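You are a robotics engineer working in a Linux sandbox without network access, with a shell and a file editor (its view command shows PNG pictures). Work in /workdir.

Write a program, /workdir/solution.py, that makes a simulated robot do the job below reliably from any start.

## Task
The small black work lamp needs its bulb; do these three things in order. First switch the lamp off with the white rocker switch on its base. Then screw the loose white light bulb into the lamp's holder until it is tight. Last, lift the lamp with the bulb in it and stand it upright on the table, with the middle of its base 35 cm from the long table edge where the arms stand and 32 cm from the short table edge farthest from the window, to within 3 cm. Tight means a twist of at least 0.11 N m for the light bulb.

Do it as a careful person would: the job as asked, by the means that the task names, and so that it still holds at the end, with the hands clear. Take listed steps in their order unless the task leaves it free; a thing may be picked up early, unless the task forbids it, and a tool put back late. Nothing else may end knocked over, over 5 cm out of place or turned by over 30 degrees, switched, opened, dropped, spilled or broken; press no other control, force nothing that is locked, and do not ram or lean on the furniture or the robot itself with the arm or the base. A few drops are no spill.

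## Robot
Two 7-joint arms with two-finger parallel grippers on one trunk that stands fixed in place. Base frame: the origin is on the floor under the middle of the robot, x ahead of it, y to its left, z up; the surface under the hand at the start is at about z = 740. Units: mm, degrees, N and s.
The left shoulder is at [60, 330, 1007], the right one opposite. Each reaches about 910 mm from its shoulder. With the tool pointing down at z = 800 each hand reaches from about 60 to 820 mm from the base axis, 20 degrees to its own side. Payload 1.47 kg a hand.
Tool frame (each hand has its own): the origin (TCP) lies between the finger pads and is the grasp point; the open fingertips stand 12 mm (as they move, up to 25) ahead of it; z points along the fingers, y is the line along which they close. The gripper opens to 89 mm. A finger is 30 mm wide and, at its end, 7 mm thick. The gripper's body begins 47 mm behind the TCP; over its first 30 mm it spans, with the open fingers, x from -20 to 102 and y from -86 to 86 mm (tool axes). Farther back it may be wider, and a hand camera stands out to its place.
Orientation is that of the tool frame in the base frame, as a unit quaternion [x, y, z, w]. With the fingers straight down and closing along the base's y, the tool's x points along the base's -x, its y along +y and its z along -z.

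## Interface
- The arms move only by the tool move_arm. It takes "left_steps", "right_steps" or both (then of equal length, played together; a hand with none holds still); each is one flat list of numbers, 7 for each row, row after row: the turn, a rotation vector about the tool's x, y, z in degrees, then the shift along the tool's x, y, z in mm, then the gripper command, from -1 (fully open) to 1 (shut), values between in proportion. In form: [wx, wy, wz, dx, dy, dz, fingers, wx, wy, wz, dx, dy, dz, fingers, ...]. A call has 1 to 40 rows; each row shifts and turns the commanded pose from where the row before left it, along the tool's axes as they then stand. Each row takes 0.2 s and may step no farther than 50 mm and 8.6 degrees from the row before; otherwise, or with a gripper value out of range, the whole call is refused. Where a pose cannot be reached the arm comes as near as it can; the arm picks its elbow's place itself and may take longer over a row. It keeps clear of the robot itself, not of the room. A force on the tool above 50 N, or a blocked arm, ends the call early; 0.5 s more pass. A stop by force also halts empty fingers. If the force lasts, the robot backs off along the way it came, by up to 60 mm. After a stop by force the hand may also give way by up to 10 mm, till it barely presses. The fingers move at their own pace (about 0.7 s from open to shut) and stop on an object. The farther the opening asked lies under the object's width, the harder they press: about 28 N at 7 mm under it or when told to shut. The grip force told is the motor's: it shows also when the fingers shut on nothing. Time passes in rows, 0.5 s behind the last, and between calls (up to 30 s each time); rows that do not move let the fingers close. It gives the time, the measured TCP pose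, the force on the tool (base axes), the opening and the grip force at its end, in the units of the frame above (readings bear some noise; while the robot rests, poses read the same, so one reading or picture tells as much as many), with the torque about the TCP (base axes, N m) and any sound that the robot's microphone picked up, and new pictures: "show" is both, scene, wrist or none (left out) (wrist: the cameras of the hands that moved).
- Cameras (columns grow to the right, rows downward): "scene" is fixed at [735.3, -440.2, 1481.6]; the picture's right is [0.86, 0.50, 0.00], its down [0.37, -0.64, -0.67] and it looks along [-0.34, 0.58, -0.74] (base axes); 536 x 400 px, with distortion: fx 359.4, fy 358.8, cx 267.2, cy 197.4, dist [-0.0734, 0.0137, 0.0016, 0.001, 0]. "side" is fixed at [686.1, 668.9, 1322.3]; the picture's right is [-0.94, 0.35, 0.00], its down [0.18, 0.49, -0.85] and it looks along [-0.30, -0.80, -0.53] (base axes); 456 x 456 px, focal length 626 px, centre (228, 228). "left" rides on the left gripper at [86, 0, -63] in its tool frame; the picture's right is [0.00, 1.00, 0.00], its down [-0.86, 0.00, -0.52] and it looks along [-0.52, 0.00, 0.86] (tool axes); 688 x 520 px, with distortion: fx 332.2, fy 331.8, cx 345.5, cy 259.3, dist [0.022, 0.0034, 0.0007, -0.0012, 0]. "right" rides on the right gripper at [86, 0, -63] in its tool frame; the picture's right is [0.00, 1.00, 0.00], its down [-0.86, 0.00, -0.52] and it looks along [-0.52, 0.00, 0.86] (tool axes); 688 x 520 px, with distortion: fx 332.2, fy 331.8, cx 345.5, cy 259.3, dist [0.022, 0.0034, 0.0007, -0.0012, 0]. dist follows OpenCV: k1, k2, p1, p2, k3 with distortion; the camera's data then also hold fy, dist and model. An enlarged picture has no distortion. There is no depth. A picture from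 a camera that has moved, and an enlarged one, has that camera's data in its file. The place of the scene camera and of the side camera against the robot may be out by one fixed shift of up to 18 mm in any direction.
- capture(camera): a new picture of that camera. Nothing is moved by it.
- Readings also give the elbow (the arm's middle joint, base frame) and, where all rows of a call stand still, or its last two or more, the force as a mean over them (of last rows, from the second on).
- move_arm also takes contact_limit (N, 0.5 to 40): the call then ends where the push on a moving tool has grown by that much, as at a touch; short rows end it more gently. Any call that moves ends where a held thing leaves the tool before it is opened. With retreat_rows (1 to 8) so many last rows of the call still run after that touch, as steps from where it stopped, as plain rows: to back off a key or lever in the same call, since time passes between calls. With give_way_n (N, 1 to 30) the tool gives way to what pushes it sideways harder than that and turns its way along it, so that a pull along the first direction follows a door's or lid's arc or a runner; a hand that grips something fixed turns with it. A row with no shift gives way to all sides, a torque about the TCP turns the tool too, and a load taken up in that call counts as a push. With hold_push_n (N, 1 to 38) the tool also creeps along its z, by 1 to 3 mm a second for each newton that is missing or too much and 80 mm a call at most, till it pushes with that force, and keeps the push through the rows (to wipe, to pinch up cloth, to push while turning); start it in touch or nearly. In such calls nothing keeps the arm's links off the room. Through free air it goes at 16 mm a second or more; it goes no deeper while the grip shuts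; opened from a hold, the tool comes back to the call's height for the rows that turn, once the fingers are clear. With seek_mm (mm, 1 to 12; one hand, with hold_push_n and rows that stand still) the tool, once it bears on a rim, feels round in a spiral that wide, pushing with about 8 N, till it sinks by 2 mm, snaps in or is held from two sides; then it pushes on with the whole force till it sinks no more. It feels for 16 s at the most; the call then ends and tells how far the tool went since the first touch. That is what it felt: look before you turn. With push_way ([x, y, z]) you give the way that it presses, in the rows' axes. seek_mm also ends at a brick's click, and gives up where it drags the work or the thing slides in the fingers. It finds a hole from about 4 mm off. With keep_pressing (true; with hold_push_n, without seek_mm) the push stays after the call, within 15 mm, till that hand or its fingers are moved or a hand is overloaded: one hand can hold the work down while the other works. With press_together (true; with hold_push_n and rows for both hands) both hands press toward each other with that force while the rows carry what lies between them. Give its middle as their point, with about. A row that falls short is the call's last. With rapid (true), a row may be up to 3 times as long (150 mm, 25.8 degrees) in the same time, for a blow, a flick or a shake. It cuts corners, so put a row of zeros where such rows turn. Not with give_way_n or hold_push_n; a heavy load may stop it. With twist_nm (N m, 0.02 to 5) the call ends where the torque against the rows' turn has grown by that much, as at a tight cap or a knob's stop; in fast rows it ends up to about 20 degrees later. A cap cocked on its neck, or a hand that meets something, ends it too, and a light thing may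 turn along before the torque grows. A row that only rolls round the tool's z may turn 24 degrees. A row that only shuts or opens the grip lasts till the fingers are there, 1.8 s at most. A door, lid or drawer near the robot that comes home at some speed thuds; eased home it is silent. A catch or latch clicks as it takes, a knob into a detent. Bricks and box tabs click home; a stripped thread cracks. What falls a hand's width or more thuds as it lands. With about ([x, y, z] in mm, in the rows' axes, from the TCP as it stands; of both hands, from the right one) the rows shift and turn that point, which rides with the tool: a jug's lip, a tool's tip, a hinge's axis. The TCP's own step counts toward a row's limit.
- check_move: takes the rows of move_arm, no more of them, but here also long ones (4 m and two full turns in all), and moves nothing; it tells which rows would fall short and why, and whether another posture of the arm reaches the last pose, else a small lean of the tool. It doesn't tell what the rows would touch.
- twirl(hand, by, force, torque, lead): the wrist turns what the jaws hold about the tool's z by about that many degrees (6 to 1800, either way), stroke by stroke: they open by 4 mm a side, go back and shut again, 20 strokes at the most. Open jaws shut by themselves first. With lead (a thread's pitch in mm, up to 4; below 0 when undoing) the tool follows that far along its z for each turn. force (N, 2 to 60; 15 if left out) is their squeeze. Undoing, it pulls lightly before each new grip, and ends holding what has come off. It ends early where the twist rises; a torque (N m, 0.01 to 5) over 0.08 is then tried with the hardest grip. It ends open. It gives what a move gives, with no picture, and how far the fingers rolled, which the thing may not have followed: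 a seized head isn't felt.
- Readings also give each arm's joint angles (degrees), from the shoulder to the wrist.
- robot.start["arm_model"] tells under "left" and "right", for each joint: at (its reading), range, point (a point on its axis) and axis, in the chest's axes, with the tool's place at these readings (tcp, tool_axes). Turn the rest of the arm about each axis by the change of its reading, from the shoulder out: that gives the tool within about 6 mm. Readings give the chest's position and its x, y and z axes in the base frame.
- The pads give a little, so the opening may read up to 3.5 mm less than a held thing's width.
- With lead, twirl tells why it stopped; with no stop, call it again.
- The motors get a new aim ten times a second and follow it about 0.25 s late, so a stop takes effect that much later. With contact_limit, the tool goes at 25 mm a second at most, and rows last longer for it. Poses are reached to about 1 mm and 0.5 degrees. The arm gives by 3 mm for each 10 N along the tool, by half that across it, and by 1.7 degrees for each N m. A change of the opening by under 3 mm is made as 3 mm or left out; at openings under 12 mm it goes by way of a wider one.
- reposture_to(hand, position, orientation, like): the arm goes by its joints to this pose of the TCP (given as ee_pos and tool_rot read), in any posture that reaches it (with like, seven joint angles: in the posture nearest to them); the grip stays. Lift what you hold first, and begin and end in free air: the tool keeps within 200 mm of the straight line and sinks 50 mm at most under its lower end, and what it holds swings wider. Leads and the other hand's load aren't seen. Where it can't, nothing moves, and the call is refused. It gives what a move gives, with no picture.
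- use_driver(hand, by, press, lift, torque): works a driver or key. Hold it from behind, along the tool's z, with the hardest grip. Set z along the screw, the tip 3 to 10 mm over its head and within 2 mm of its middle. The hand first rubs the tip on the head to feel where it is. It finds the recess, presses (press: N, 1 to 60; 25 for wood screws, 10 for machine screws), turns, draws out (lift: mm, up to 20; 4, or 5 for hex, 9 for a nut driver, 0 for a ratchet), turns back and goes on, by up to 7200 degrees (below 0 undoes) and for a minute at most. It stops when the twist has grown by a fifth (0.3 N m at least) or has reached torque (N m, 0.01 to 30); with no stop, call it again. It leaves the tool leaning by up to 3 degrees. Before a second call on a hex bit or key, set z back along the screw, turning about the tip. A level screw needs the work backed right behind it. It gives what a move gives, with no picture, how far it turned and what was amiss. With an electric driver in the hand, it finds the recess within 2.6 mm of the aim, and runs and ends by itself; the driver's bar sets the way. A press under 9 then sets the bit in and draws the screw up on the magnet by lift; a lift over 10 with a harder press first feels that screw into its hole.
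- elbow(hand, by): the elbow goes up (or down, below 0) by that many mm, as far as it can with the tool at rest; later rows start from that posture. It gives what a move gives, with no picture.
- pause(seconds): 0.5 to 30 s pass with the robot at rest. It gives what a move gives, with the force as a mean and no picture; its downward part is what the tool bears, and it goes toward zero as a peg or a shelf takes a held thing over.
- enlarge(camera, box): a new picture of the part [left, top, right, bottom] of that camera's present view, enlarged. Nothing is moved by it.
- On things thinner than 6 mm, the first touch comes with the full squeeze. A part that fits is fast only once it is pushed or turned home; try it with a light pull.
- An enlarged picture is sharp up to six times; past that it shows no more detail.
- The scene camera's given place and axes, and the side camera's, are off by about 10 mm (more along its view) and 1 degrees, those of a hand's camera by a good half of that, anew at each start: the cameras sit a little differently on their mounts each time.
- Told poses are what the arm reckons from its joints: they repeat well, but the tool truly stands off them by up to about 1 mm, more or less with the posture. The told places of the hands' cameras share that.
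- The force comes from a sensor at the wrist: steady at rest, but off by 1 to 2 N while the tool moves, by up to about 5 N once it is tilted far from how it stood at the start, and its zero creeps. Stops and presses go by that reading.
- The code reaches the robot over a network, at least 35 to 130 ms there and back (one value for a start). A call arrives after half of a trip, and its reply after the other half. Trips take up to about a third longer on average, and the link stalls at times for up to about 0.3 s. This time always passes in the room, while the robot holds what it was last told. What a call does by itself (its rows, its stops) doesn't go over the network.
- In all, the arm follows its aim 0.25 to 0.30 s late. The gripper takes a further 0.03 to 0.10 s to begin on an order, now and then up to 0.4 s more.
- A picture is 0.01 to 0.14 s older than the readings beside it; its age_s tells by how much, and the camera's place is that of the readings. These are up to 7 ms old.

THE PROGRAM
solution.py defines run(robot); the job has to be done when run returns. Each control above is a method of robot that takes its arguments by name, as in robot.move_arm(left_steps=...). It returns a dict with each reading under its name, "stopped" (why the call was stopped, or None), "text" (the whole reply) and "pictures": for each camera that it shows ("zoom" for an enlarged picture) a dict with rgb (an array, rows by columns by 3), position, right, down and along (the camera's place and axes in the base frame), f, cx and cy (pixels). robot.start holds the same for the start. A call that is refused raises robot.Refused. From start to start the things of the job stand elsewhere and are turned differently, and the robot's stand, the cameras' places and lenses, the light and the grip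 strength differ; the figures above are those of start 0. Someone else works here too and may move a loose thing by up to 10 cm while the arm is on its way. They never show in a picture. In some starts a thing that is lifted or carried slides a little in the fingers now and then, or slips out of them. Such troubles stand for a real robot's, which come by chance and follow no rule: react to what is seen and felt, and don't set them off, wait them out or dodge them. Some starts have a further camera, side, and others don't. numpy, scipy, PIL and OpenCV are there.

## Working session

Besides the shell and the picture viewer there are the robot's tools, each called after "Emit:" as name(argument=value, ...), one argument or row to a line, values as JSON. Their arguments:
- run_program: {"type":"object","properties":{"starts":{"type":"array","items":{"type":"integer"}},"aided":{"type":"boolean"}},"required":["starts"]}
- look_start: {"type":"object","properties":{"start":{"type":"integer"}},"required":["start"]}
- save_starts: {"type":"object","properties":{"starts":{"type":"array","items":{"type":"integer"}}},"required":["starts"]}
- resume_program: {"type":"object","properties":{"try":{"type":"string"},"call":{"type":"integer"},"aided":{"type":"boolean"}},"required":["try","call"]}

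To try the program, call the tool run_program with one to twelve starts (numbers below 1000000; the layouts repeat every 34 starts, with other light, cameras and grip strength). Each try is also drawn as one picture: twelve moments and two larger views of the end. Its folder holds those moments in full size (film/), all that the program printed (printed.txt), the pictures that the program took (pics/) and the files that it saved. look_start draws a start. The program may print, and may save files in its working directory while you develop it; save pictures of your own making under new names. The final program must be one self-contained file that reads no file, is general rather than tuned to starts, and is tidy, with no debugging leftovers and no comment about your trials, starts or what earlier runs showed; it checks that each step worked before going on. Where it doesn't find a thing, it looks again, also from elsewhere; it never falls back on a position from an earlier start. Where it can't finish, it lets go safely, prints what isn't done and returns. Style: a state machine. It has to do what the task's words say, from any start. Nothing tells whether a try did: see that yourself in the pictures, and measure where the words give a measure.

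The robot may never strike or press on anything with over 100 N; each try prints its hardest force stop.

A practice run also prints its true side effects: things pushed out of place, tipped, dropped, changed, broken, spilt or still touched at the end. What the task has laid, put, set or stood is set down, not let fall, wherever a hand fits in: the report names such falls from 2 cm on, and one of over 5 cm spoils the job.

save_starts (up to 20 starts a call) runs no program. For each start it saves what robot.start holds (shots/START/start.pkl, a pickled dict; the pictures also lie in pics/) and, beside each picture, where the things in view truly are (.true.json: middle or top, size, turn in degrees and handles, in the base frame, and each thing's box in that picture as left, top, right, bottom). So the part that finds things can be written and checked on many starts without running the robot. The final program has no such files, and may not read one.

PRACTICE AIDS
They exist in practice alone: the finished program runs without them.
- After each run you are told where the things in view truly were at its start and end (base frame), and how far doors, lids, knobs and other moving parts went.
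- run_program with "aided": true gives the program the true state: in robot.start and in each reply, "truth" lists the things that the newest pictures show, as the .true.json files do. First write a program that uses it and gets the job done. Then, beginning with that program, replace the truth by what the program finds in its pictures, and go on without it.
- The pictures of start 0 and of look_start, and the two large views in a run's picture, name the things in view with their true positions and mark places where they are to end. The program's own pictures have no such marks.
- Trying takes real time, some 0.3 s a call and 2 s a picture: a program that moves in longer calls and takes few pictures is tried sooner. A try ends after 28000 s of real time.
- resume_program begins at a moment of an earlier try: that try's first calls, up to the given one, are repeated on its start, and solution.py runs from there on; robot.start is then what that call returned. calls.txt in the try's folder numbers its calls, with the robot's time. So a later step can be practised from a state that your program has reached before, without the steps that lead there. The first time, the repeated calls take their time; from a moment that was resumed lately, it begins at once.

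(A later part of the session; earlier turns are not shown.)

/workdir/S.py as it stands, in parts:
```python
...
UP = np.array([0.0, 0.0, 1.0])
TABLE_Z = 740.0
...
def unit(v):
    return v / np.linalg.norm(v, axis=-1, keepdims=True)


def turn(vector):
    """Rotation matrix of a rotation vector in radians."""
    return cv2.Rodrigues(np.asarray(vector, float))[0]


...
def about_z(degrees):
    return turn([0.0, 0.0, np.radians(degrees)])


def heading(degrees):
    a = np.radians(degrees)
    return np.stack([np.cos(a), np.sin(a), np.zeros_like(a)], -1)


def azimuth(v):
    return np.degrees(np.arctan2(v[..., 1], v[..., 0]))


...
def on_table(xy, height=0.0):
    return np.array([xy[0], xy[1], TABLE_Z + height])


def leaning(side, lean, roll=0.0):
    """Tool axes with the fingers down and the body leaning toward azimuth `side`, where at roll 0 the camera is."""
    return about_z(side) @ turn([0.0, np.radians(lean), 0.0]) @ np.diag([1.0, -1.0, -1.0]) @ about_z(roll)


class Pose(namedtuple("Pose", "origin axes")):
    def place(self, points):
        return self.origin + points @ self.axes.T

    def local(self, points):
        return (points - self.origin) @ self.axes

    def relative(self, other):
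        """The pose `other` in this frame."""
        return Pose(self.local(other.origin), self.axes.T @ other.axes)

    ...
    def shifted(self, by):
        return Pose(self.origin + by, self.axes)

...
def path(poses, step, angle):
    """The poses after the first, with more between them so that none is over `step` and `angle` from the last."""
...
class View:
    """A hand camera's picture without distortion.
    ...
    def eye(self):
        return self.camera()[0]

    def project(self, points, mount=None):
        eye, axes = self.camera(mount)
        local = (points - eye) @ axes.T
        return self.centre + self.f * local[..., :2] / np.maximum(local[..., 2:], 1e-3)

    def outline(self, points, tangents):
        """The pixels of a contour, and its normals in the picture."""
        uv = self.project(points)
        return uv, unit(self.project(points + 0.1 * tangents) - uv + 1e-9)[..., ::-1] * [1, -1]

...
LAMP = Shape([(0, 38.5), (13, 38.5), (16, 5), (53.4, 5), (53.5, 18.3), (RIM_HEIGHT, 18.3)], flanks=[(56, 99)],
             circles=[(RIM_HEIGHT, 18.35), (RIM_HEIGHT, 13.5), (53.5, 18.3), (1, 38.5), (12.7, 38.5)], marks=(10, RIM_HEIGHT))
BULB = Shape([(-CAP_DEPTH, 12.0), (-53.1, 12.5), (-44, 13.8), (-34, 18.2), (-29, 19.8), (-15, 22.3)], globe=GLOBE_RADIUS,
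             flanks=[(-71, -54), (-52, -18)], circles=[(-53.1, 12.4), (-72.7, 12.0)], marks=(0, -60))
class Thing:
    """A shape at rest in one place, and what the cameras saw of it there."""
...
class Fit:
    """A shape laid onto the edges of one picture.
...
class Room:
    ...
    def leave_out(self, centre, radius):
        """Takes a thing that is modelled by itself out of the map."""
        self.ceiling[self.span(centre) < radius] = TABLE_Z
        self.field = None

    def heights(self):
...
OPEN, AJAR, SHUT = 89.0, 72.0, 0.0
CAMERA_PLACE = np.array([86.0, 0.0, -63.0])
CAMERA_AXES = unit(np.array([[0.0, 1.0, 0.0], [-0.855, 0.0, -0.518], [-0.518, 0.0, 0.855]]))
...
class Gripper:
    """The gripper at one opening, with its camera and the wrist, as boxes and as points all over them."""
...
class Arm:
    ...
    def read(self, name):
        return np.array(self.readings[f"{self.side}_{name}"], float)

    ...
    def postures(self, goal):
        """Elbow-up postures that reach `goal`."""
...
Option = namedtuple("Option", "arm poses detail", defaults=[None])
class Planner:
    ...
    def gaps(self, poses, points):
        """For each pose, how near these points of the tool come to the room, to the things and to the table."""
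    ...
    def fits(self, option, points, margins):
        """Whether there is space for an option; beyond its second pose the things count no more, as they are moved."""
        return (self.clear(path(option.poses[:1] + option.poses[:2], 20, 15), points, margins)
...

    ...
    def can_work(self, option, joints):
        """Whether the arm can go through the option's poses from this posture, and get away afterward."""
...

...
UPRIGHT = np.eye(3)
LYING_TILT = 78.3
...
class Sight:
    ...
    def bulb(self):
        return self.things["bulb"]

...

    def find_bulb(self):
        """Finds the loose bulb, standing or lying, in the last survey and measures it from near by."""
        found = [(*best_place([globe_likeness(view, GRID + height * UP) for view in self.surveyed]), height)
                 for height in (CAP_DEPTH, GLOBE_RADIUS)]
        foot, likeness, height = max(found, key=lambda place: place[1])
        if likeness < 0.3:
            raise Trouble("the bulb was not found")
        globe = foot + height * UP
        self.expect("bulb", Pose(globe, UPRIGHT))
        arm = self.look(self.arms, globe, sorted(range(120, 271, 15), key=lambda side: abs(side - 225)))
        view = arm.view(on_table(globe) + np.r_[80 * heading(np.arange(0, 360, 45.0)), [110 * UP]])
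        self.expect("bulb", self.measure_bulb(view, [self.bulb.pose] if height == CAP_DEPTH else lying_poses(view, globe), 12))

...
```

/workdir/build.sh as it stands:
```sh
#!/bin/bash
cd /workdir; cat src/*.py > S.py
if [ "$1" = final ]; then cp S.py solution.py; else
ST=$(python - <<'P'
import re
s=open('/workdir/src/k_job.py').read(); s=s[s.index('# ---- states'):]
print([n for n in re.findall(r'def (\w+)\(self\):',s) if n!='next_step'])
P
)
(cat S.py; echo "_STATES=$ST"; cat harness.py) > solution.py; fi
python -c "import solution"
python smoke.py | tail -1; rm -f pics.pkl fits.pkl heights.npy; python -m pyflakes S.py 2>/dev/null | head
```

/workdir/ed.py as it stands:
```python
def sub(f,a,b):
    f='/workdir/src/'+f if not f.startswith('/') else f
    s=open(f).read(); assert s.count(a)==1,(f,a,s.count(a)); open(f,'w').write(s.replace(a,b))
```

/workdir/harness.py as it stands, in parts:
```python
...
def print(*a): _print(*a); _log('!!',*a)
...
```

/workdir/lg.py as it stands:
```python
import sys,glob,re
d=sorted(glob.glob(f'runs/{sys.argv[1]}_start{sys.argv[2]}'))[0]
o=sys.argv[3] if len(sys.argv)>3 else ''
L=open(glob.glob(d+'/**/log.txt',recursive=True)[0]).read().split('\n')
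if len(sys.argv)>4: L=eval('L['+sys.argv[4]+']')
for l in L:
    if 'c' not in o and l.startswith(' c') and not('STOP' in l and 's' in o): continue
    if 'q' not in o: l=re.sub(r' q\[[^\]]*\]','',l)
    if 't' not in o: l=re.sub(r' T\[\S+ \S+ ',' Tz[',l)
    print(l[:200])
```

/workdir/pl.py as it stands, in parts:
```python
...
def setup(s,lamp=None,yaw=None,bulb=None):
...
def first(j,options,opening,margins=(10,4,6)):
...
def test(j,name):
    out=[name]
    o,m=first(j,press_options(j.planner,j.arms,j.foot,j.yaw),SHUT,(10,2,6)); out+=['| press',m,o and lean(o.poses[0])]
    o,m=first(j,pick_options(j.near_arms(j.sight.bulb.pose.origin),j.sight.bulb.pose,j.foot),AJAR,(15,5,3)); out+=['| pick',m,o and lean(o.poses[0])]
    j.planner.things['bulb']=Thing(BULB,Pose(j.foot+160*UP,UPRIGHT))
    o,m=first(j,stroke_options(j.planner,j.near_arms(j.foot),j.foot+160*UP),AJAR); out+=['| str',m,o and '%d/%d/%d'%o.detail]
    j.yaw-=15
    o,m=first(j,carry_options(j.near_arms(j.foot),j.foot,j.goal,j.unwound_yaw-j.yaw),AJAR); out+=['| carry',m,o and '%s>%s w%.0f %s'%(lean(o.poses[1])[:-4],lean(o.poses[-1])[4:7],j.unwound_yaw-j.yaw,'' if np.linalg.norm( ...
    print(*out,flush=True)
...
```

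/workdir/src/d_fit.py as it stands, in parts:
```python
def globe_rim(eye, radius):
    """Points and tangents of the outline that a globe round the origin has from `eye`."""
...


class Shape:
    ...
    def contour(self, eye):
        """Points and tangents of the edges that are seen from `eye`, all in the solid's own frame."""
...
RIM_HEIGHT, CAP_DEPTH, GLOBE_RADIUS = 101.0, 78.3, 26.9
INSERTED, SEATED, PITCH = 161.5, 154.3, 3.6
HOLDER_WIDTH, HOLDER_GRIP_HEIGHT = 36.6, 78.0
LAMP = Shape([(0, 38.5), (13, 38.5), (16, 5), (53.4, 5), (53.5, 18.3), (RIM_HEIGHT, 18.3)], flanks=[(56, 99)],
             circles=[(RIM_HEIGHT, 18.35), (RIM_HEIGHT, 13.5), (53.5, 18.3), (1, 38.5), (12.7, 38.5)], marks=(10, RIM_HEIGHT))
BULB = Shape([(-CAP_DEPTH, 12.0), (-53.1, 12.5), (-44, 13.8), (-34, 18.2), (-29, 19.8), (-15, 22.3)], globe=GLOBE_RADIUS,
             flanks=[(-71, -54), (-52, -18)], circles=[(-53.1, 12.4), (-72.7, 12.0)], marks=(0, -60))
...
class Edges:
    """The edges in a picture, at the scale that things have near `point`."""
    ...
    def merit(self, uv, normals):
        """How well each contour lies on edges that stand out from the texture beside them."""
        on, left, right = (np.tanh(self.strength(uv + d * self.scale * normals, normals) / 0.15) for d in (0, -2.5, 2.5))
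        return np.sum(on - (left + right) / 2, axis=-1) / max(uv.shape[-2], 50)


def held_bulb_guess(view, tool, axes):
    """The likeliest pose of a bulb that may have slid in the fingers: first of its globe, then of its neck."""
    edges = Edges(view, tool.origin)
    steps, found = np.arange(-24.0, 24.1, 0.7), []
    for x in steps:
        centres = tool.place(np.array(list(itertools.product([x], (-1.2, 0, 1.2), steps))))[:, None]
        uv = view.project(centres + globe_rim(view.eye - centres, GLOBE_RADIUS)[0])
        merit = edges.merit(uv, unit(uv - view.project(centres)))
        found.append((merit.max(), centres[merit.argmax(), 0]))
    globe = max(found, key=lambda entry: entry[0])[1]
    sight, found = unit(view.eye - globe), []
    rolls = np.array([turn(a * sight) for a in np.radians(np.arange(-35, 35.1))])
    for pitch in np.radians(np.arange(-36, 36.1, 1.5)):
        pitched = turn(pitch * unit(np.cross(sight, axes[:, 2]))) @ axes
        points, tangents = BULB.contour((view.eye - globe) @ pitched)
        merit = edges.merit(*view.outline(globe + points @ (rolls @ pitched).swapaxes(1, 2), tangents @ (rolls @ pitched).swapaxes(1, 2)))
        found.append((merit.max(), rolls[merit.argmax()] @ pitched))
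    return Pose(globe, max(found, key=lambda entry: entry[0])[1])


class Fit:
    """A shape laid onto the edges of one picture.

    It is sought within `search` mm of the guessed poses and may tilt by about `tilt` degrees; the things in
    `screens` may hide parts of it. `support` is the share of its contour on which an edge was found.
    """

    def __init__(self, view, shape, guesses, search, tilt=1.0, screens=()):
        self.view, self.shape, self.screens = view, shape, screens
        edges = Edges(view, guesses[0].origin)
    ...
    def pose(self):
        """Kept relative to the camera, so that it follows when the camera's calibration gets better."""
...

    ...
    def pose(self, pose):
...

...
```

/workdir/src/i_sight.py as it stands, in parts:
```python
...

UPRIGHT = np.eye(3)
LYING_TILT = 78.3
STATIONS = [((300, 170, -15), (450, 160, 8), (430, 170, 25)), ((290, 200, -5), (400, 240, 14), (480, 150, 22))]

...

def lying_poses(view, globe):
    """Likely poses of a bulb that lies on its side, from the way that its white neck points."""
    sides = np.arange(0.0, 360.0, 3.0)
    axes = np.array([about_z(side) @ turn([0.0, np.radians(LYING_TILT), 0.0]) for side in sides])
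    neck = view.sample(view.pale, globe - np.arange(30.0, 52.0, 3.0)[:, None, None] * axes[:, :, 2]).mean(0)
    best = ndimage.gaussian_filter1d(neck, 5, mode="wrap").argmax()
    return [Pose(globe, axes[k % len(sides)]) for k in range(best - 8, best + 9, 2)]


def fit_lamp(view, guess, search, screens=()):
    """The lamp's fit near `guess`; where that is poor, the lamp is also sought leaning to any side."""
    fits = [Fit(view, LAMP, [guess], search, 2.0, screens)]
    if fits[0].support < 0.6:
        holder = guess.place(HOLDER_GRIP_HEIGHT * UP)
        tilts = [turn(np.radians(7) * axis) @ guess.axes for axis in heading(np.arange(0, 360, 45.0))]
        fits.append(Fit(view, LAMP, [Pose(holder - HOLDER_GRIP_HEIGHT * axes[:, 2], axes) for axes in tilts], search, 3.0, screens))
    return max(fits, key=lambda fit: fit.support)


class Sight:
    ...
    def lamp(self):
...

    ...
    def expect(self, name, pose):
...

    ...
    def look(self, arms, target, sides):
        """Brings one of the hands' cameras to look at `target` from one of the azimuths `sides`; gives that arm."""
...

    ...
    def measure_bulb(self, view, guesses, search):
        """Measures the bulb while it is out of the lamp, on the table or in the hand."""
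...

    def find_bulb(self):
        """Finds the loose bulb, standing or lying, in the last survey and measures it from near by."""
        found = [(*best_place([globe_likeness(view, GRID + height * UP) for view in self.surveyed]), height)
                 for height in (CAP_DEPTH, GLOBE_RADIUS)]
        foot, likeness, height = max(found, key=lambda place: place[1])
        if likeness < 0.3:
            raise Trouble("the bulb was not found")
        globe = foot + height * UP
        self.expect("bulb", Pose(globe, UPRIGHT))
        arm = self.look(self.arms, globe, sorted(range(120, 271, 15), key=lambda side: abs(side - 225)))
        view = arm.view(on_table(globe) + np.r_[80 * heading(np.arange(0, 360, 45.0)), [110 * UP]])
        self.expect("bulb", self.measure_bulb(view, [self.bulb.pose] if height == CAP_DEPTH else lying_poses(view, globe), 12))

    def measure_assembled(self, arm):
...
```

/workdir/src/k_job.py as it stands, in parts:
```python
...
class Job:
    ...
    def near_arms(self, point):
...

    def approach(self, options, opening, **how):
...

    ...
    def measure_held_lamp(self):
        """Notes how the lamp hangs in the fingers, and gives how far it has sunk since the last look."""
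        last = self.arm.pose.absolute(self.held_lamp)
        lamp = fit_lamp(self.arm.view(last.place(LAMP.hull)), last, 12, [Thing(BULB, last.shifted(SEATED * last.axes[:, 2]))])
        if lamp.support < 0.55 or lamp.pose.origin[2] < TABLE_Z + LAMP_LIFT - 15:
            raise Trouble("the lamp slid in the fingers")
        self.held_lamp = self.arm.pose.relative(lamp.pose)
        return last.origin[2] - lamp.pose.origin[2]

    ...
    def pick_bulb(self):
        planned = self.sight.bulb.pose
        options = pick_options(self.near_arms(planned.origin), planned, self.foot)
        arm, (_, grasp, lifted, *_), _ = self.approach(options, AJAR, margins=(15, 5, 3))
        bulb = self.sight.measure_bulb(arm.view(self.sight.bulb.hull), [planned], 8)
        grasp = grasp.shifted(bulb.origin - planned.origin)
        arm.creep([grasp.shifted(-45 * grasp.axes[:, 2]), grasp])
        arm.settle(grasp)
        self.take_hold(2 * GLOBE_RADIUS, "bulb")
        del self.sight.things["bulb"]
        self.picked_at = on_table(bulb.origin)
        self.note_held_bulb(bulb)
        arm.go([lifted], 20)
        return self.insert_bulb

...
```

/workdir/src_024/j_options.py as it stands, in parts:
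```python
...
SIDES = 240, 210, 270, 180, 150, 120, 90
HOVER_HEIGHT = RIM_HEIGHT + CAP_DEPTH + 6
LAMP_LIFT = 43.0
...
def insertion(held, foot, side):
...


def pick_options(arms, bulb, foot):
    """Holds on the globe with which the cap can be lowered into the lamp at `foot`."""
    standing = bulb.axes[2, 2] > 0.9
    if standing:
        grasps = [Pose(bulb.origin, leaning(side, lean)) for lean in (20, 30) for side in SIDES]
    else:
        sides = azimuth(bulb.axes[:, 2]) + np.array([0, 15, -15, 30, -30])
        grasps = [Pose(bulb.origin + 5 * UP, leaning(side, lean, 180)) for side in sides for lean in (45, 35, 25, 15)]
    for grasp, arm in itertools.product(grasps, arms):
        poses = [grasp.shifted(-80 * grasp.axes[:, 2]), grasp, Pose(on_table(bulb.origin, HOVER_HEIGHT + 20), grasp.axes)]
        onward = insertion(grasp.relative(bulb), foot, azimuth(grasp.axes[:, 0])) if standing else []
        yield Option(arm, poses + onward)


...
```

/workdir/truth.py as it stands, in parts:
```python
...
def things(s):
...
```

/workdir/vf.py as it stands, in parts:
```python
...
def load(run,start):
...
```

```bash
cd /workdir && cat > ly.py <<'E'
import sys; from pl import *
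def case(run,s,lamp,globe,az):
    j=setup(s%34); H=np.load(f'runs/{run}_start{s}/heights.npy'); j.planner.room.heights=lambda:H
    j.planner.things['lamp']=Thing(LAMP,Pose(on_table(lamp),UPRIGHT))
    j.planner.things['bulb']=Thing(BULB,Pose(on_table(globe,27),about_z(az)@turn([0,np.radians(LYING_TILT),0])))
    return j
CASES={2009:((600,88),(608.8,-339.5),-63.7),2108:((563,130.5),(658.5,180),-45.8),9003:((545,130.5),(459,-6),123)}
if __name__=='__main__':
  for s,c in CASES.items():
    j=case('025',s,*c); b=j.sight.bulb.pose; g=Gripper(AJAR).points; ax=b.axes[:,2]
    print(s)
    rows=[]
    for side,ln,roll in itertools.product(range(0,360,20),(0,15,30,45),range(0,360,20)):
        if ln==0 and side: continue
        A=leaning(side,ln,roll)
        if abs(A[:,1]@ax)>0.6 or abs(A[2,1])>0.3: continue
        gr=Pose(b.origin+5*UP,A); gaps=j.planner.gaps(path([gr.shifted(-80*A[:,2]),gr],20,15),g).min(1)
        if gaps[0]<1 or gaps[1]<3 or gaps[2]<3: continue
        reach=''.join(a.side[0] for a in j.arms if any(j.planner.can_work(Option(a,[gr.shifted(-80*A[:,2]),gr]),q) for q in a.postures(gr.shifted(-80*A[:,2]))))
        if reach: rows.append((np.degrees(np.arccos(-A[:,2]@ax)).round(),(A[:,0]@ax).round(2),side,ln,roll,gaps.round(),reach))
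    print(len(rows))
    for r in sorted(rows,key=lambda r:r[0]+100*(r[1]>0))[:14]: print(*r)
E
python ly.py
```

```text
2009
12
78.0 -0.98 0 0 240 [ 2. 10. 14.] r
85.0 -1.0 180 15 60 [6. 9. 3.] r
87.0 -0.99 60 15 300 [2. 9. 3.] r
89.0 -1.0 160 15 40 [5. 9. 4.] r
90.0 -1.0 80 15 320 [2. 9. 4.] r
92.0 -1.0 140 15 20 [ 3. 10.  7.] r
78.0 0.98 0 0 60 [ 2. 10. 14.] r
85.0 1.0 180 15 240 [6. 9. 3.] r
87.0 0.99 60 15 120 [2. 9. 3.] r
89.0 1.0 160 15 220 [5. 9. 4.] r
90.0 1.0 80 15 140 [2. 9. 4.] r
92.0 1.0 140 15 200 [ 3. 10.  7.] r
2108
7
64.0 -0.73 300 15 200 [7. 4. 7.] l
78.0 -0.84 40 15 300 [9. 6. 3.] l
83.0 -0.84 60 15 320 [4. 5. 4.] l
64.0 0.73 300 15 20 [7. 4. 7.] l
78.0 0.81 0 0 80 [ 9.  3. 14.] l
78.0 0.84 40 15 120 [10.  6.  3.] l
83.0 0.84 60 15 140 [8. 5. 4.] l
9003
117
33.0 -0.55 120 45 180 [106.  10.   9.] lr
36.0 -0.52 140 45 180 [120.  10.   9.] lr
39.0 -0.49 100 45 180 [73.  7.  9.] lr
48.0 -0.75 120 30 180 [132.  10.   9.] lr
50.0 -0.71 140 30 180 [136.   9.   9.] lr
51.0 -0.68 100 30 180 [118.   7.   9.] lr
63.0 -0.72 120 15 140 [136.   4.   4.] lr
63.0 -0.86 120 15 160 [144.   9.   7.] lr
63.0 -0.89 120 15 180 [157.  10.  11.] lr
63.0 -0.82 120 15 200 [160.   8.   7.] lr
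64.0 -0.85 140 15 180 [152.   9.  11.] lr
64.0 -0.9 140 15 200 [165.   9.   7.] lr
64.0 -0.84 140 15 220 [163.   9.   4.] lr
65.0 -0.74 100 15 120 [130.   4.   3.] lr
```

```bash
cd /workdir && python lg.py 025 6006 c | grep -n -B14 -A40 "INJECT" | cut -c1-190
```

```text
371-== lift_lamp cpu67 mem332
372- c230 move_ r n24 conta=12.00 t373 [559.1 15.5 818.5] F[-0.8 -0.5 0.4] Tz[0.070] w71.8 
373-  option right lean65 side170 cam170 None gaps [61 0 6] cpu68
374-  fit LAMP [637.1 2.5 738.4] ax[0.4 -0.4] sup0.85/152 pic 41
375-  fit BULB [636.2 1.7 890.5] ax[1.7 -0.9] sup0.94/66 pic 41
376-  height 152.1
377- c232 move_ r n16 conta=12.00 t377 [636.1 2.3 816.6] F[-1.0 -0.1 0.6] Tz[0.030] w71.8 
378- c233 move_ r n1 t378 [637.2 2.0 818.1] F[-0.9 -0.1 0.1] Tz[0.020] w71.8 
379- c234 move_ r n1 t379 [637.2 2.2 818.1] F[-1.7 -1.9 0.3] Tz[0.010] w36.3 
380- c235 move_ r n6 t381 [635.9 2.1 860.7] F[-1.0 -0.3 -5.7] Tz[0.040] w36.3 
381-  TRUTH work lamp [636.0, 2.0, 833.0] yaw -156.0 tilt 0
382-  TRUTH light bulb [636.0, 2.0, 910.0] yaw -83.0 tilt 0
383-  fit LAMP [637.3 4.4 781.6] ax[0.2 -0.3] sup0.87/131 pic 42
384-== carry_lamp cpu70 mem354
385:!! INJECT slip
386- c237 move_ r n8 conta=3.50 t386 [625.7 -16.0 861.5] F[-1.2 -0.6 0.6] Tz[-0.020] w45.5 STOP injected: the held thing left the tool
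387-  TRUTH work lamp [626.0, -16.0, 790.0] yaw -166.0 tilt 0
388-  TRUTH light bulb [626.0, -16.0, 868.0] yaw -97.0 tilt 0
389-  fit LAMP [635.8 -13.8 789.8] ax[-0.0 0.1] sup0.58/141 pic 43
390-  fit LAMP [628.2 -11.5 775.2] ax[7.5 -0.5] sup0.48/124 pic 43
391- c239 move_ r n4 t393 [633.3 -0.7 861.9] F[-3.2 -2.0 3.6] Tz[0.030] w45.1 
392-  TRUTH work lamp [633.0, -1.0, 791.0] yaw -172.0 tilt 1
393-  TRUTH light bulb [634.0, -1.0, 868.0] yaw -103.0 tilt 1
394-!! carry_lamp: the lamp was held back on its way
395-== recover cpu75 mem354
396-== set_lamp_down cpu75 mem354
397- c240 move_ r n26 conta=10.00 t394 [633.5 0.1 861.3] F[-2.6 -1.3 0.9] Tz[0.090] w45.1 STOP stopped in row 5 (right hand): the force on the tool changed by as much as was asked; the comma
398- c241 move_ r n1 t396 [633.8 -0.8 861.4] F[-1.2 -0.3 0.1] Tz[0.050] w72.5 
399-  TRUTH work lamp [632.0, -2.0, 790.0] yaw -172.0 tilt 0
400-  TRUTH light bulb [632.0, -2.0, 868.0] yaw -103.0 tilt 0
401- c242 move_ r n16 conta=12.00 t399 [555.3 10.2 862.0] F[-1.1 -0.1 -0.1] Tz[0.020] w72.5 
402-== inspect_lamp cpu75 mem354
403- c243 move_ r n16 conta=12.00 t404 [574.7 -1.0 906.3] F[-0.6 0.1 -0.1] Tz[-0.010] w88.8 
404-  option right lean9 side180 cam180 None gaps [127 36 154] cpu75
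405-  fit LAMP [632.3 -0.8 739.8] ax[-0.1 0.2] sup0.85/179 pic 45
406-  fit BULB [631.7 -0.2 893.3] ax[0.0 0.4] sup0.91/90 pic 45
407-  height 153.5
408-  rocker [97.00 0.35]
409-== lift_lamp cpu77 mem354
410- c246 move_ r n24 conta=12.00 t412 [557.2 24.4 819.3] F[-1.0 0.0 0.3] Tz[0.040] w72.2 
411-  option right lean65 side162 cam162 None gaps [67 0 6] cpu78
412-  fit LAMP [632.1 0.7 738.5] ax[0.5 -0.6] sup0.84/154 pic 46
413-  fit BULB [630.8 0.0 890.1] ax[2.8 -1.3] sup0.74/84 pic 46
414-  height 151.6
415- c248 move_ r n17 conta=12.00 t416 [632.9 -0.0 816.9] F[-1.4 0.0 0.4] Tz[0.050] w72.2 
416- c249 move_ r n1 t417 [633.9 -1.5 817.9] F[-1.0 -0.1 0.1] Tz[0.060] w72.2 
417- c250 move_ r n1 t419 [633.9 -2.0 817.9] F[-0.4 0.3 0.2] Tz[0.090] w36.3 
418- c251 move_ r n6 t421 [633.4 0.2 860.9] F[-1.1 -0.4 -5.7] Tz[0.090] w36.3 
419-  TRUTH work lamp [632.0, 1.0, 834.0] yaw -171.0 tilt 0
420-  TRUTH light bulb [632.0, 1.0, 911.0] yaw -102.0 tilt 0
421-  fit LAMP [632.7 3.1 782.1] ax[0.8 -0.3] sup0.91/129 pic 47
422-== carry_lamp cpu79 mem354
423- c253 move_ r n8 conta=3.50 t423 [618.7 -25.3 861.1] F[-1.0 -0.2 -6.0] Tz[0.010] w36.3 
424-  TRUTH work lamp [617.0, -26.0, 834.0] yaw -152.0 tilt 1
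425-  TRUTH light bulb [617.0, -25.0, 911.0] yaw -83.0 tilt 1
```

```bash
cd /workdir && python - <<'E'
from ed import sub
sub('k_job.py','''        if lamp.support < 0.55 or lamp.pose.origin[2] < TABLE_Z + LAMP_LIFT - 15:
''','''        aloft = lamp.support > 0.55 and lamp.pose.origin[2] > TABLE_Z + LAMP_LIFT - 15
        if not aloft or abs(self.arm.read("width") - HOLDER_WIDTH) > 4.5:
''')
sub('d_fit.py','''        return np.sum(on - (left + right) / 2, axis=-1) / max(uv.shape[-2], 50)


def held_bulb_guess(view, tool, axes):
    """The likeliest pose of a bulb that may have slid in the fingers: first of its globe, then of its neck."""
    edges = Edges(view, tool.origin)
    steps, found = np.arange(-24.0, 24.1, 0.7), []
    for x in steps:
        centres = tool.place(np.array(list(itertools.product([x], (-1.2, 0, 1.2), steps))))[:, None]
        uv = view.project(centres + globe_rim(view.eye - centres, GLOBE_RADIUS)[0])
        merit = edges.merit(uv, unit(uv - view.project(centres)))
        found.append((merit.max(), centres[merit.argmax(), 0]))
    globe = max(found, key=lambda entry: entry[0])[1]
    sight, found = unit(view.eye - globe), []
''','''        return np.sum(on - (left + right) / 2, axis=-1) / max(uv.shape[-2], 50)

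    def globe(self, middle, spread):
        """The likeliest centre of the globe on a grid round the pose `middle`; `spread` holds the steps along its axes."""
        view, merits = self.view, []
        centres = middle.place(np.array(list(itertools.product(*spread))))
        for part in np.array_split(centres[:, None], len(spread[0])):
            uv = view.project(part + globe_rim(view.eye - part, GLOBE_RADIUS)[0])
            merits.append(self.merit(uv, unit(uv - view.project(part))))
        return centres[np.concatenate(merits).argmax()]

    def bulb_merit(self, pose):
        points, tangents = BULB.contour(pose.local(self.view.eye))
        return self.merit(*self.view.outline(pose.place(points), tangents @ pose.axes.T))


def loose_bulb_guesses(view, seen):
    """The likeliest poses of a standing and of a lying bulb whose globe shows about in the direction of `seen`."""
    lying = [about_z(side) @ turn([0.0, np.radians(LYING_TILT), 0.0]) for side in range(0, 360, 3)]
    for height, attitudes in ((CAP_DEPTH, [UPRIGHT]), (GLOBE_RADIUS, lying)):
        middle = seen + (view.eye - seen) * (TABLE_Z + height - seen[2]) / (view.eye[2] - seen[2])
        edges = Edges(view, middle)
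        globe = edges.globe(Pose(middle, UPRIGHT), [GLOBE_STEPS, GLOBE_STEPS, (-3, 0, 3)])
        yield max((Pose(globe, axes) for axes in attitudes), key=edges.bulb_merit)


def held_bulb_guess(view, tool, axes):
    """The likeliest pose of a bulb that may have slid in the fingers: first of its globe, then of its neck."""
    edges = Edges(view, tool.origin)
    globe = edges.globe(tool, [GLOBE_STEPS, (-1.2, 0, 1.2), GLOBE_STEPS])
    sight, found = unit(view.eye - globe), []
''')
sub('d_fit.py','''HOLDER_WIDTH, HOLDER_GRIP_HEIGHT = 36.6, 78.0
''','''HOLDER_WIDTH, HOLDER_GRIP_HEIGHT = 36.6, 78.0
UPRIGHT, LYING_TILT = np.eye(3), 78.3
GLOBE_STEPS = np.arange(-24.0, 24.1, 0.7)
''')
sub('i_sight.py','''UPRIGHT = np.eye(3)
LYING_TILT = 78.3
''','')
s=open('src/i_sight.py').read()
a=s.index('def lying_poses'); b=s.index('def fit_lamp'); open('src/i_sight.py','w').write(s[:a]+s[b:])
sub('i_sight.py','''        arm = self.look(self.arms, globe, sorted(range(120, 271, 15), key=lambda side: abs(side - 225)))
        view = arm.view(on_table(globe) + np.r_[80 * heading(np.arange(0, 360, 45.0)), [110 * UP]])
        self.expect("bulb", self.measure_bulb(view, [self.bulb.pose] if height == CAP_DEPTH else lying_poses(view, globe), 12))
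''','''        wanted = (225, 170, 260, 130)[(self.surveys - 1) % 4]
        arm = self.look(self.arms, globe, sorted(range(120, 271, 15), key=lambda side: abs(side - wanted)))
        view = arm.view(on_table(globe) + np.r_[80 * heading(np.arange(0, 360, 45.0)), [110 * UP]])
        self.expect("bulb", self.measure_bulb(view, loose_bulb_guesses(view, globe), 8))
        self.planner.room.leave_out(self.bulb.pose.place(-55 * UP), 28)
''')
sub('j_options.py','''def pick_options(arms, bulb, foot):
    """Holds on the globe with which the cap can be lowered into the lamp at `foot`."""
    standing = bulb.axes[2, 2] > 0.9
    if standing:
        grasps = [Pose(bulb.origin, leaning(side, lean)) for lean in (20, 30) for side in SIDES]
    else:
        sides = azimuth(bulb.axes[:, 2]) + np.array([0, 15, -15, 30, -30])
        grasps = [Pose(bulb.origin + 5 * UP, leaning(side, lean, 180)) for side in sides for lean in (45, 35, 25, 15)]
    for grasp, arm in itertools.product(grasps, arms):
        poses = [grasp.shifted(-80 * grasp.axes[:, 2]), grasp, Pose(on_table(bulb.origin, HOVER_HEIGHT + 20), grasp.axes)]
        onward = insertion(grasp.relative(bulb), foot, azimuth(grasp.axes[:, 0])) if standing else []
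        yield Option(arm, poses + onward)
''','''def lying_grasps(planner, bulb):
    """Holds across a lying bulb's globe with the camera toward its cap; the roomiest and most endwise come first."""
    side = azimuth(bulb.axes[:, 2])
    grasps = [Pose(bulb.origin + 8 * UP, about_z(side + skew) @ turn([np.radians(cant), 0.0, 0.0]) @ leaning(0, lean, 180))
              for skew, cant, lean in itertools.product((0, 10, -10, 20, -20), (0, 10, -10), (45, 35, 25, 15, 0))]
    room = planner.gaps(grasps, Gripper(AJAR).points)[0]
    merit = np.minimum(room, 20) / 15 + [(bulb.axes[:, 2] @ grasp.axes) @ (0, 0, -1) for grasp in grasps]
    return [grasps[k] for k in np.argsort(-merit)]


def pick_options(planner, arms, bulb, foot):
    """Holds on the globe with which the cap can be lowered into the lamp at `foot`."""
    standing = bulb.axes[2, 2] > 0.9
    grasps = [Pose(bulb.origin, leaning(side, lean)) for lean in (20, 30) for side in SIDES]
    for grasp, arm in itertools.product(grasps if standing else lying_grasps(planner, bulb), arms):
        poses = [grasp.shifted(-80 * grasp.axes[:, 2]), grasp, Pose(on_table(bulb.origin, HOVER_HEIGHT + 20), grasp.axes)]
        onward = insertion(grasp.relative(bulb), foot, azimuth(grasp.axes[:, 0])) if standing else []
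        yield Option(arm, poses + onward)
''')
sub('k_job.py','''        options = pick_options(self.near_arms(planned.origin), planned, self.foot)
        arm, (_, grasp, lifted, *_), _ = self.approach(options, AJAR, margins=(15, 5, 3))
''','''        options = pick_options(self.planner, self.near_arms(planned.origin), planned, self.foot)
        arm, (_, grasp, lifted, *_), _ = self.approach(options, AJAR, margins=(2 if self.count["troubles"] else 15, 3, 3))
''')
E
sed -i 's/pick_options(j.near_arms/pick_options(j.planner,j.near_arms/' pl.py
cat smoke.py | head -30; ./build.sh; cat hb.py | head -30
```

```text
import pickle,solution
class R:
    start=pickle.load(open('shots/3/start.pkl','rb'))
    class Refused(Exception): pass
    def __getattr__(s,n):
        def f(**k): raise R.Refused('smoke')
        return f
solution.run(R())
Not done: switching the lamp off, screwing the bulb in, standing the lamp at its place.
# offline: in-hand search on stored pictures
import sys,glob,pickle,time; from S import *; from vf import load,sheet,draw
def view_of(p,f):
    pos,q,w=p['hand']; 
    return pos,q,w
rng=np.random.default_rng(0); ims=[]
for d in sorted(glob.glob('runs/02[24]_start*')):
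    P=load(d[5:8],d.split('start')[1]); F=pickle.load(open(d+'/fits.pkl','rb')); n=0; out=[]
    for k,f in enumerate(F):
        p=P[f['pic']]
        if f['shape']!='B' or f['state']!='insert_bulb' or any(g['pic']==f['pic'] and g['shape']=='L' for g in F[:k] if g is not f): continue
        n+=1
        if n>5: break
        w=53; ax=np.array([p['right'],p['down'],p['along']]).T@CAMERA_AXES; tool=Pose(np.array(p['position'])-ax@CAMERA_PLACE,ax)
        v=View(p,p['mounts'][p['src']=='right'],Thing(Gripper(w),tool))
        prior=turn(rng.normal(0,0.12,3))@(f['pose'][1] if f['sup']>0.8 else np.eye(3))
        t=time.time(); g=held_bulb_guess(v,tool,prior); fit=Fit(v,BULB,[g],2,5.0); t=time.time()-t
        dd=np.linalg.norm(fit.pose.place(-78*UP)-Pose(*f['pose']).place(-78*UP))
        out.append(f"{f['sup']:.2f}>{fit.support:.2f}/{dd:.1f}/y{tool.local(fit.pose.origin)[1]:.1f}")
        if f['sup']<0.75 or dd>1.5:
            p['fits']=[(fit.trace(fit.pose)[1],fit.found)]; ims.append(draw(p))
    print(d[5:],*out,'%.1fs'%t,flush=True)
print(len(ims)); sheet(ims[:20],5,260)
```

```bash
cd /workdir && cat > lb.py <<'E'
# offline: loose bulb search on stored pictures
import sys,glob,pickle,time; from S import *; from vf import load,sheet,draw
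from multiprocessing import Pool
def one(d):
    rng=np.random.default_rng(0)
    P=load(d[5:8],d.split('start')[1]); out=[]; n=0
    for p in P:
        if p['state']!='find_bulb' or p['cam']!='zoom': continue
        n+=1
        if n>4: break
        t=p['truth'].get('light bulb')
        ax=np.array([p['right'],p['down'],p['along']]).T@CAMERA_AXES
        full=P[[q is p for q in P].index(True)-1]
        ax=np.array([full['right'],full['down'],full['along']]).T@CAMERA_AXES; tool=Pose(np.array(full['position'])-ax@CAMERA_PLACE,ax)
        v=View(p,p['mounts'][p['src']=='right'],Thing(Gripper(89),tool))
        seen=np.array(full['position'])+240*np.array(full['along']); 
        seen=seen+np.r_[rng.normal(0,4,2),0]
        t0=time.time(); fits=[Fit(v,BULB,[g],8,5.0) for g in loose_bulb_guesses(v,seen)]; t0=time.time()-t0
        f=max(fits,key=lambda f:f.support); c=f.pose.place(-26*UP)
        out.append(f"{fits[0].support:.2f}/{fits[1].support:.2f}"+(f" e{np.linalg.norm(c-t['centre']):.0f}" if t else ''))
    return d[5:],out
if __name__=='__main__':
    with Pool(4) as p:
        for r in p.imap(one,sorted(glob.glob(sys.argv[1]))): print(r[0],*r[1],sep=' | ',flush=True)
E
nproc; timeout 550 python lb.py 'runs/02[2345]_start*'
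```

```text
2
022_start205 | 0.91/0.18
022_start210 | 0.83/0.22
022_start211 | 0.87/0.12
022_start214 | 0.85/0.26
022_start215 | 0.90/0.31
022_start218 | 0.89/0.25
022_start221 | 0.87/0.18
022_start224 | 0.91/0.22multiprocessing.pool.RemoteTraceback: 
"""
Traceback (most recent call last):
  File "/workdir/lb.py", line 6, in one
    P=load(d[5:8],d.split('start')[1]); out=[]; n=0
  File "/workdir/vf.py", line 5, in load
    P=pickle.load(open(glob.glob(d+'/**/pics.pkl',recursive=True)[0],'rb'))
                       ~~~~~~~~~~~~~~~~~~~~~~~~~~~~~~~~~~~~~~~~~~^^^
IndexError: list index out of range
"""

The above exception was the direct cause of the following exception:

Traceback (most recent call last):
  File "/workdir/lb.py", line 24, in <module>
    for r in p.imap(one,sorted(glob.glob(sys.argv[1]))): print(r[0],*r[1],sep=' | ',flush=True)
             ~~~~~~^^^^^^^^^^^^^^^^^^^^^^^^^^^^^^^^^^^^
IndexError: list index out of range
```

```bash
cd /workdir && timeout 550 python lb.py 'runs/02[45]_start*'; python - <<'E'
from ly import *
for s,c in CASES.items():
    j=case('025',s,*c); b=j.sight.bulb.pose
    o,m=first(j,pick_options(j.planner,j.near_arms(b.origin),b,j.foot),AJAR,(2,3,3)); print(s,m,o and lean(o.poses[0]))
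    if o:
        held=o.poses[1].relative(b); del j.planner.things['bulb']; o.arm.load=held.place(BULB.hull)
        o2,m=first(j,[Option(o.arm,insertion(held,j.foot,side),side) for side in SIDES],54); print('   insert',m,o2 and lean(o2.poses[0]))
E
```

```text
024_start1023 | 0.88/0.20 e1
024_start2009 | 0.90/0.20 e2 | 0.94/0.28 e1
024_start3001 | 0.88/0.37 e1 | 0.87/0.39 e1 | 0.85/0.36 e1
024_start4005 | 0.89/0.22 e2
024_start5010 | 0.88/0.28 e2
024_start6006 | 0.86/0.28 e2
024_start7002 | 0.87/0.35 e1
024_start9000 | 0.87/0.19 e1 | 0.91/0.19 e2
025_start1023 | 0.92/0.20 e1 | 0.15/0.83 e5
025_start1101 | 0.90/0.27 e1 | 0.29/0.90 e3
025_start1202 | 0.89/0.35 e1 | 0.18/0.91 e3
025_start2009 | 0.88/0.18 e1 | 0.16/0.98 e1 | 0.12/0.97 e1 | 0.13/0.96 e1
025_start2108 | 0.91/0.22 e1 | 0.22/0.91 e2 | 0.26/0.93 e1 | 0.43/0.90 e1
025_start4005 | 0.89/0.22 e2
025_start6006 | 0.91/0.20 e1
025_start9003 | 0.89/0.19 e2 | 0.09/0.95 e2 | 0.10/0.96 e2 | 0.10/0.97 e2
2009 r 1/86 room5 0s L10/206/116
   insert r 1/0 room129 0s L78/242/232
2108 NONE(0) 0s None
9003 r 1/0 room99 0s L46/123/323
   insert r 1/0 room69 0s L32/228/245
```

```bash
cd /workdir && python - <<'E'
from ed import sub
sub('j_options.py','''itertools.product((0, 10, -10, 20, -20), (0, 10, -10), (45, 35, 25, 15, 0))]''','''itertools.product(range(-36, 37, 12), (0, 10, -10), (45, 35, 25, 15, 0))]''')
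E
./build.sh; python - <<'E'
from ly import *
for s,c in CASES.items():
    j=case('025',s,*c); b=j.sight.bulb.pose
    o,m=first(j,pick_options(j.planner,j.near_arms(b.origin),b,j.foot),AJAR,(2,3,3)); print(s,m,o and lean(o.poses[0]))
    if o:
        held=o.poses[1].relative(b); del j.planner.things['bulb']; o.arm.load=held.place(BULB.hull)
        o2,m=first(j,[Option(o.arm,insertion(held,j.foot,side),side) for side in SIDES],54); print('   insert',m,o2 and lean(o2.poses[0]))
E
```

```text
Not done: switching the lamp off, screwing the bulb in, standing the lamp at its place.
2009 r 1/114 room5 0s L10/206/116
   insert r 1/0 room129 0s L78/242/232
2108 l 1/18 room9 0s L10/8/98
   insert l 1/0 room82 0s L73/270/205
9003 r 1/0 room107 0s L46/121/281
   insert r 1/0 room72 0s L32/254/233
```

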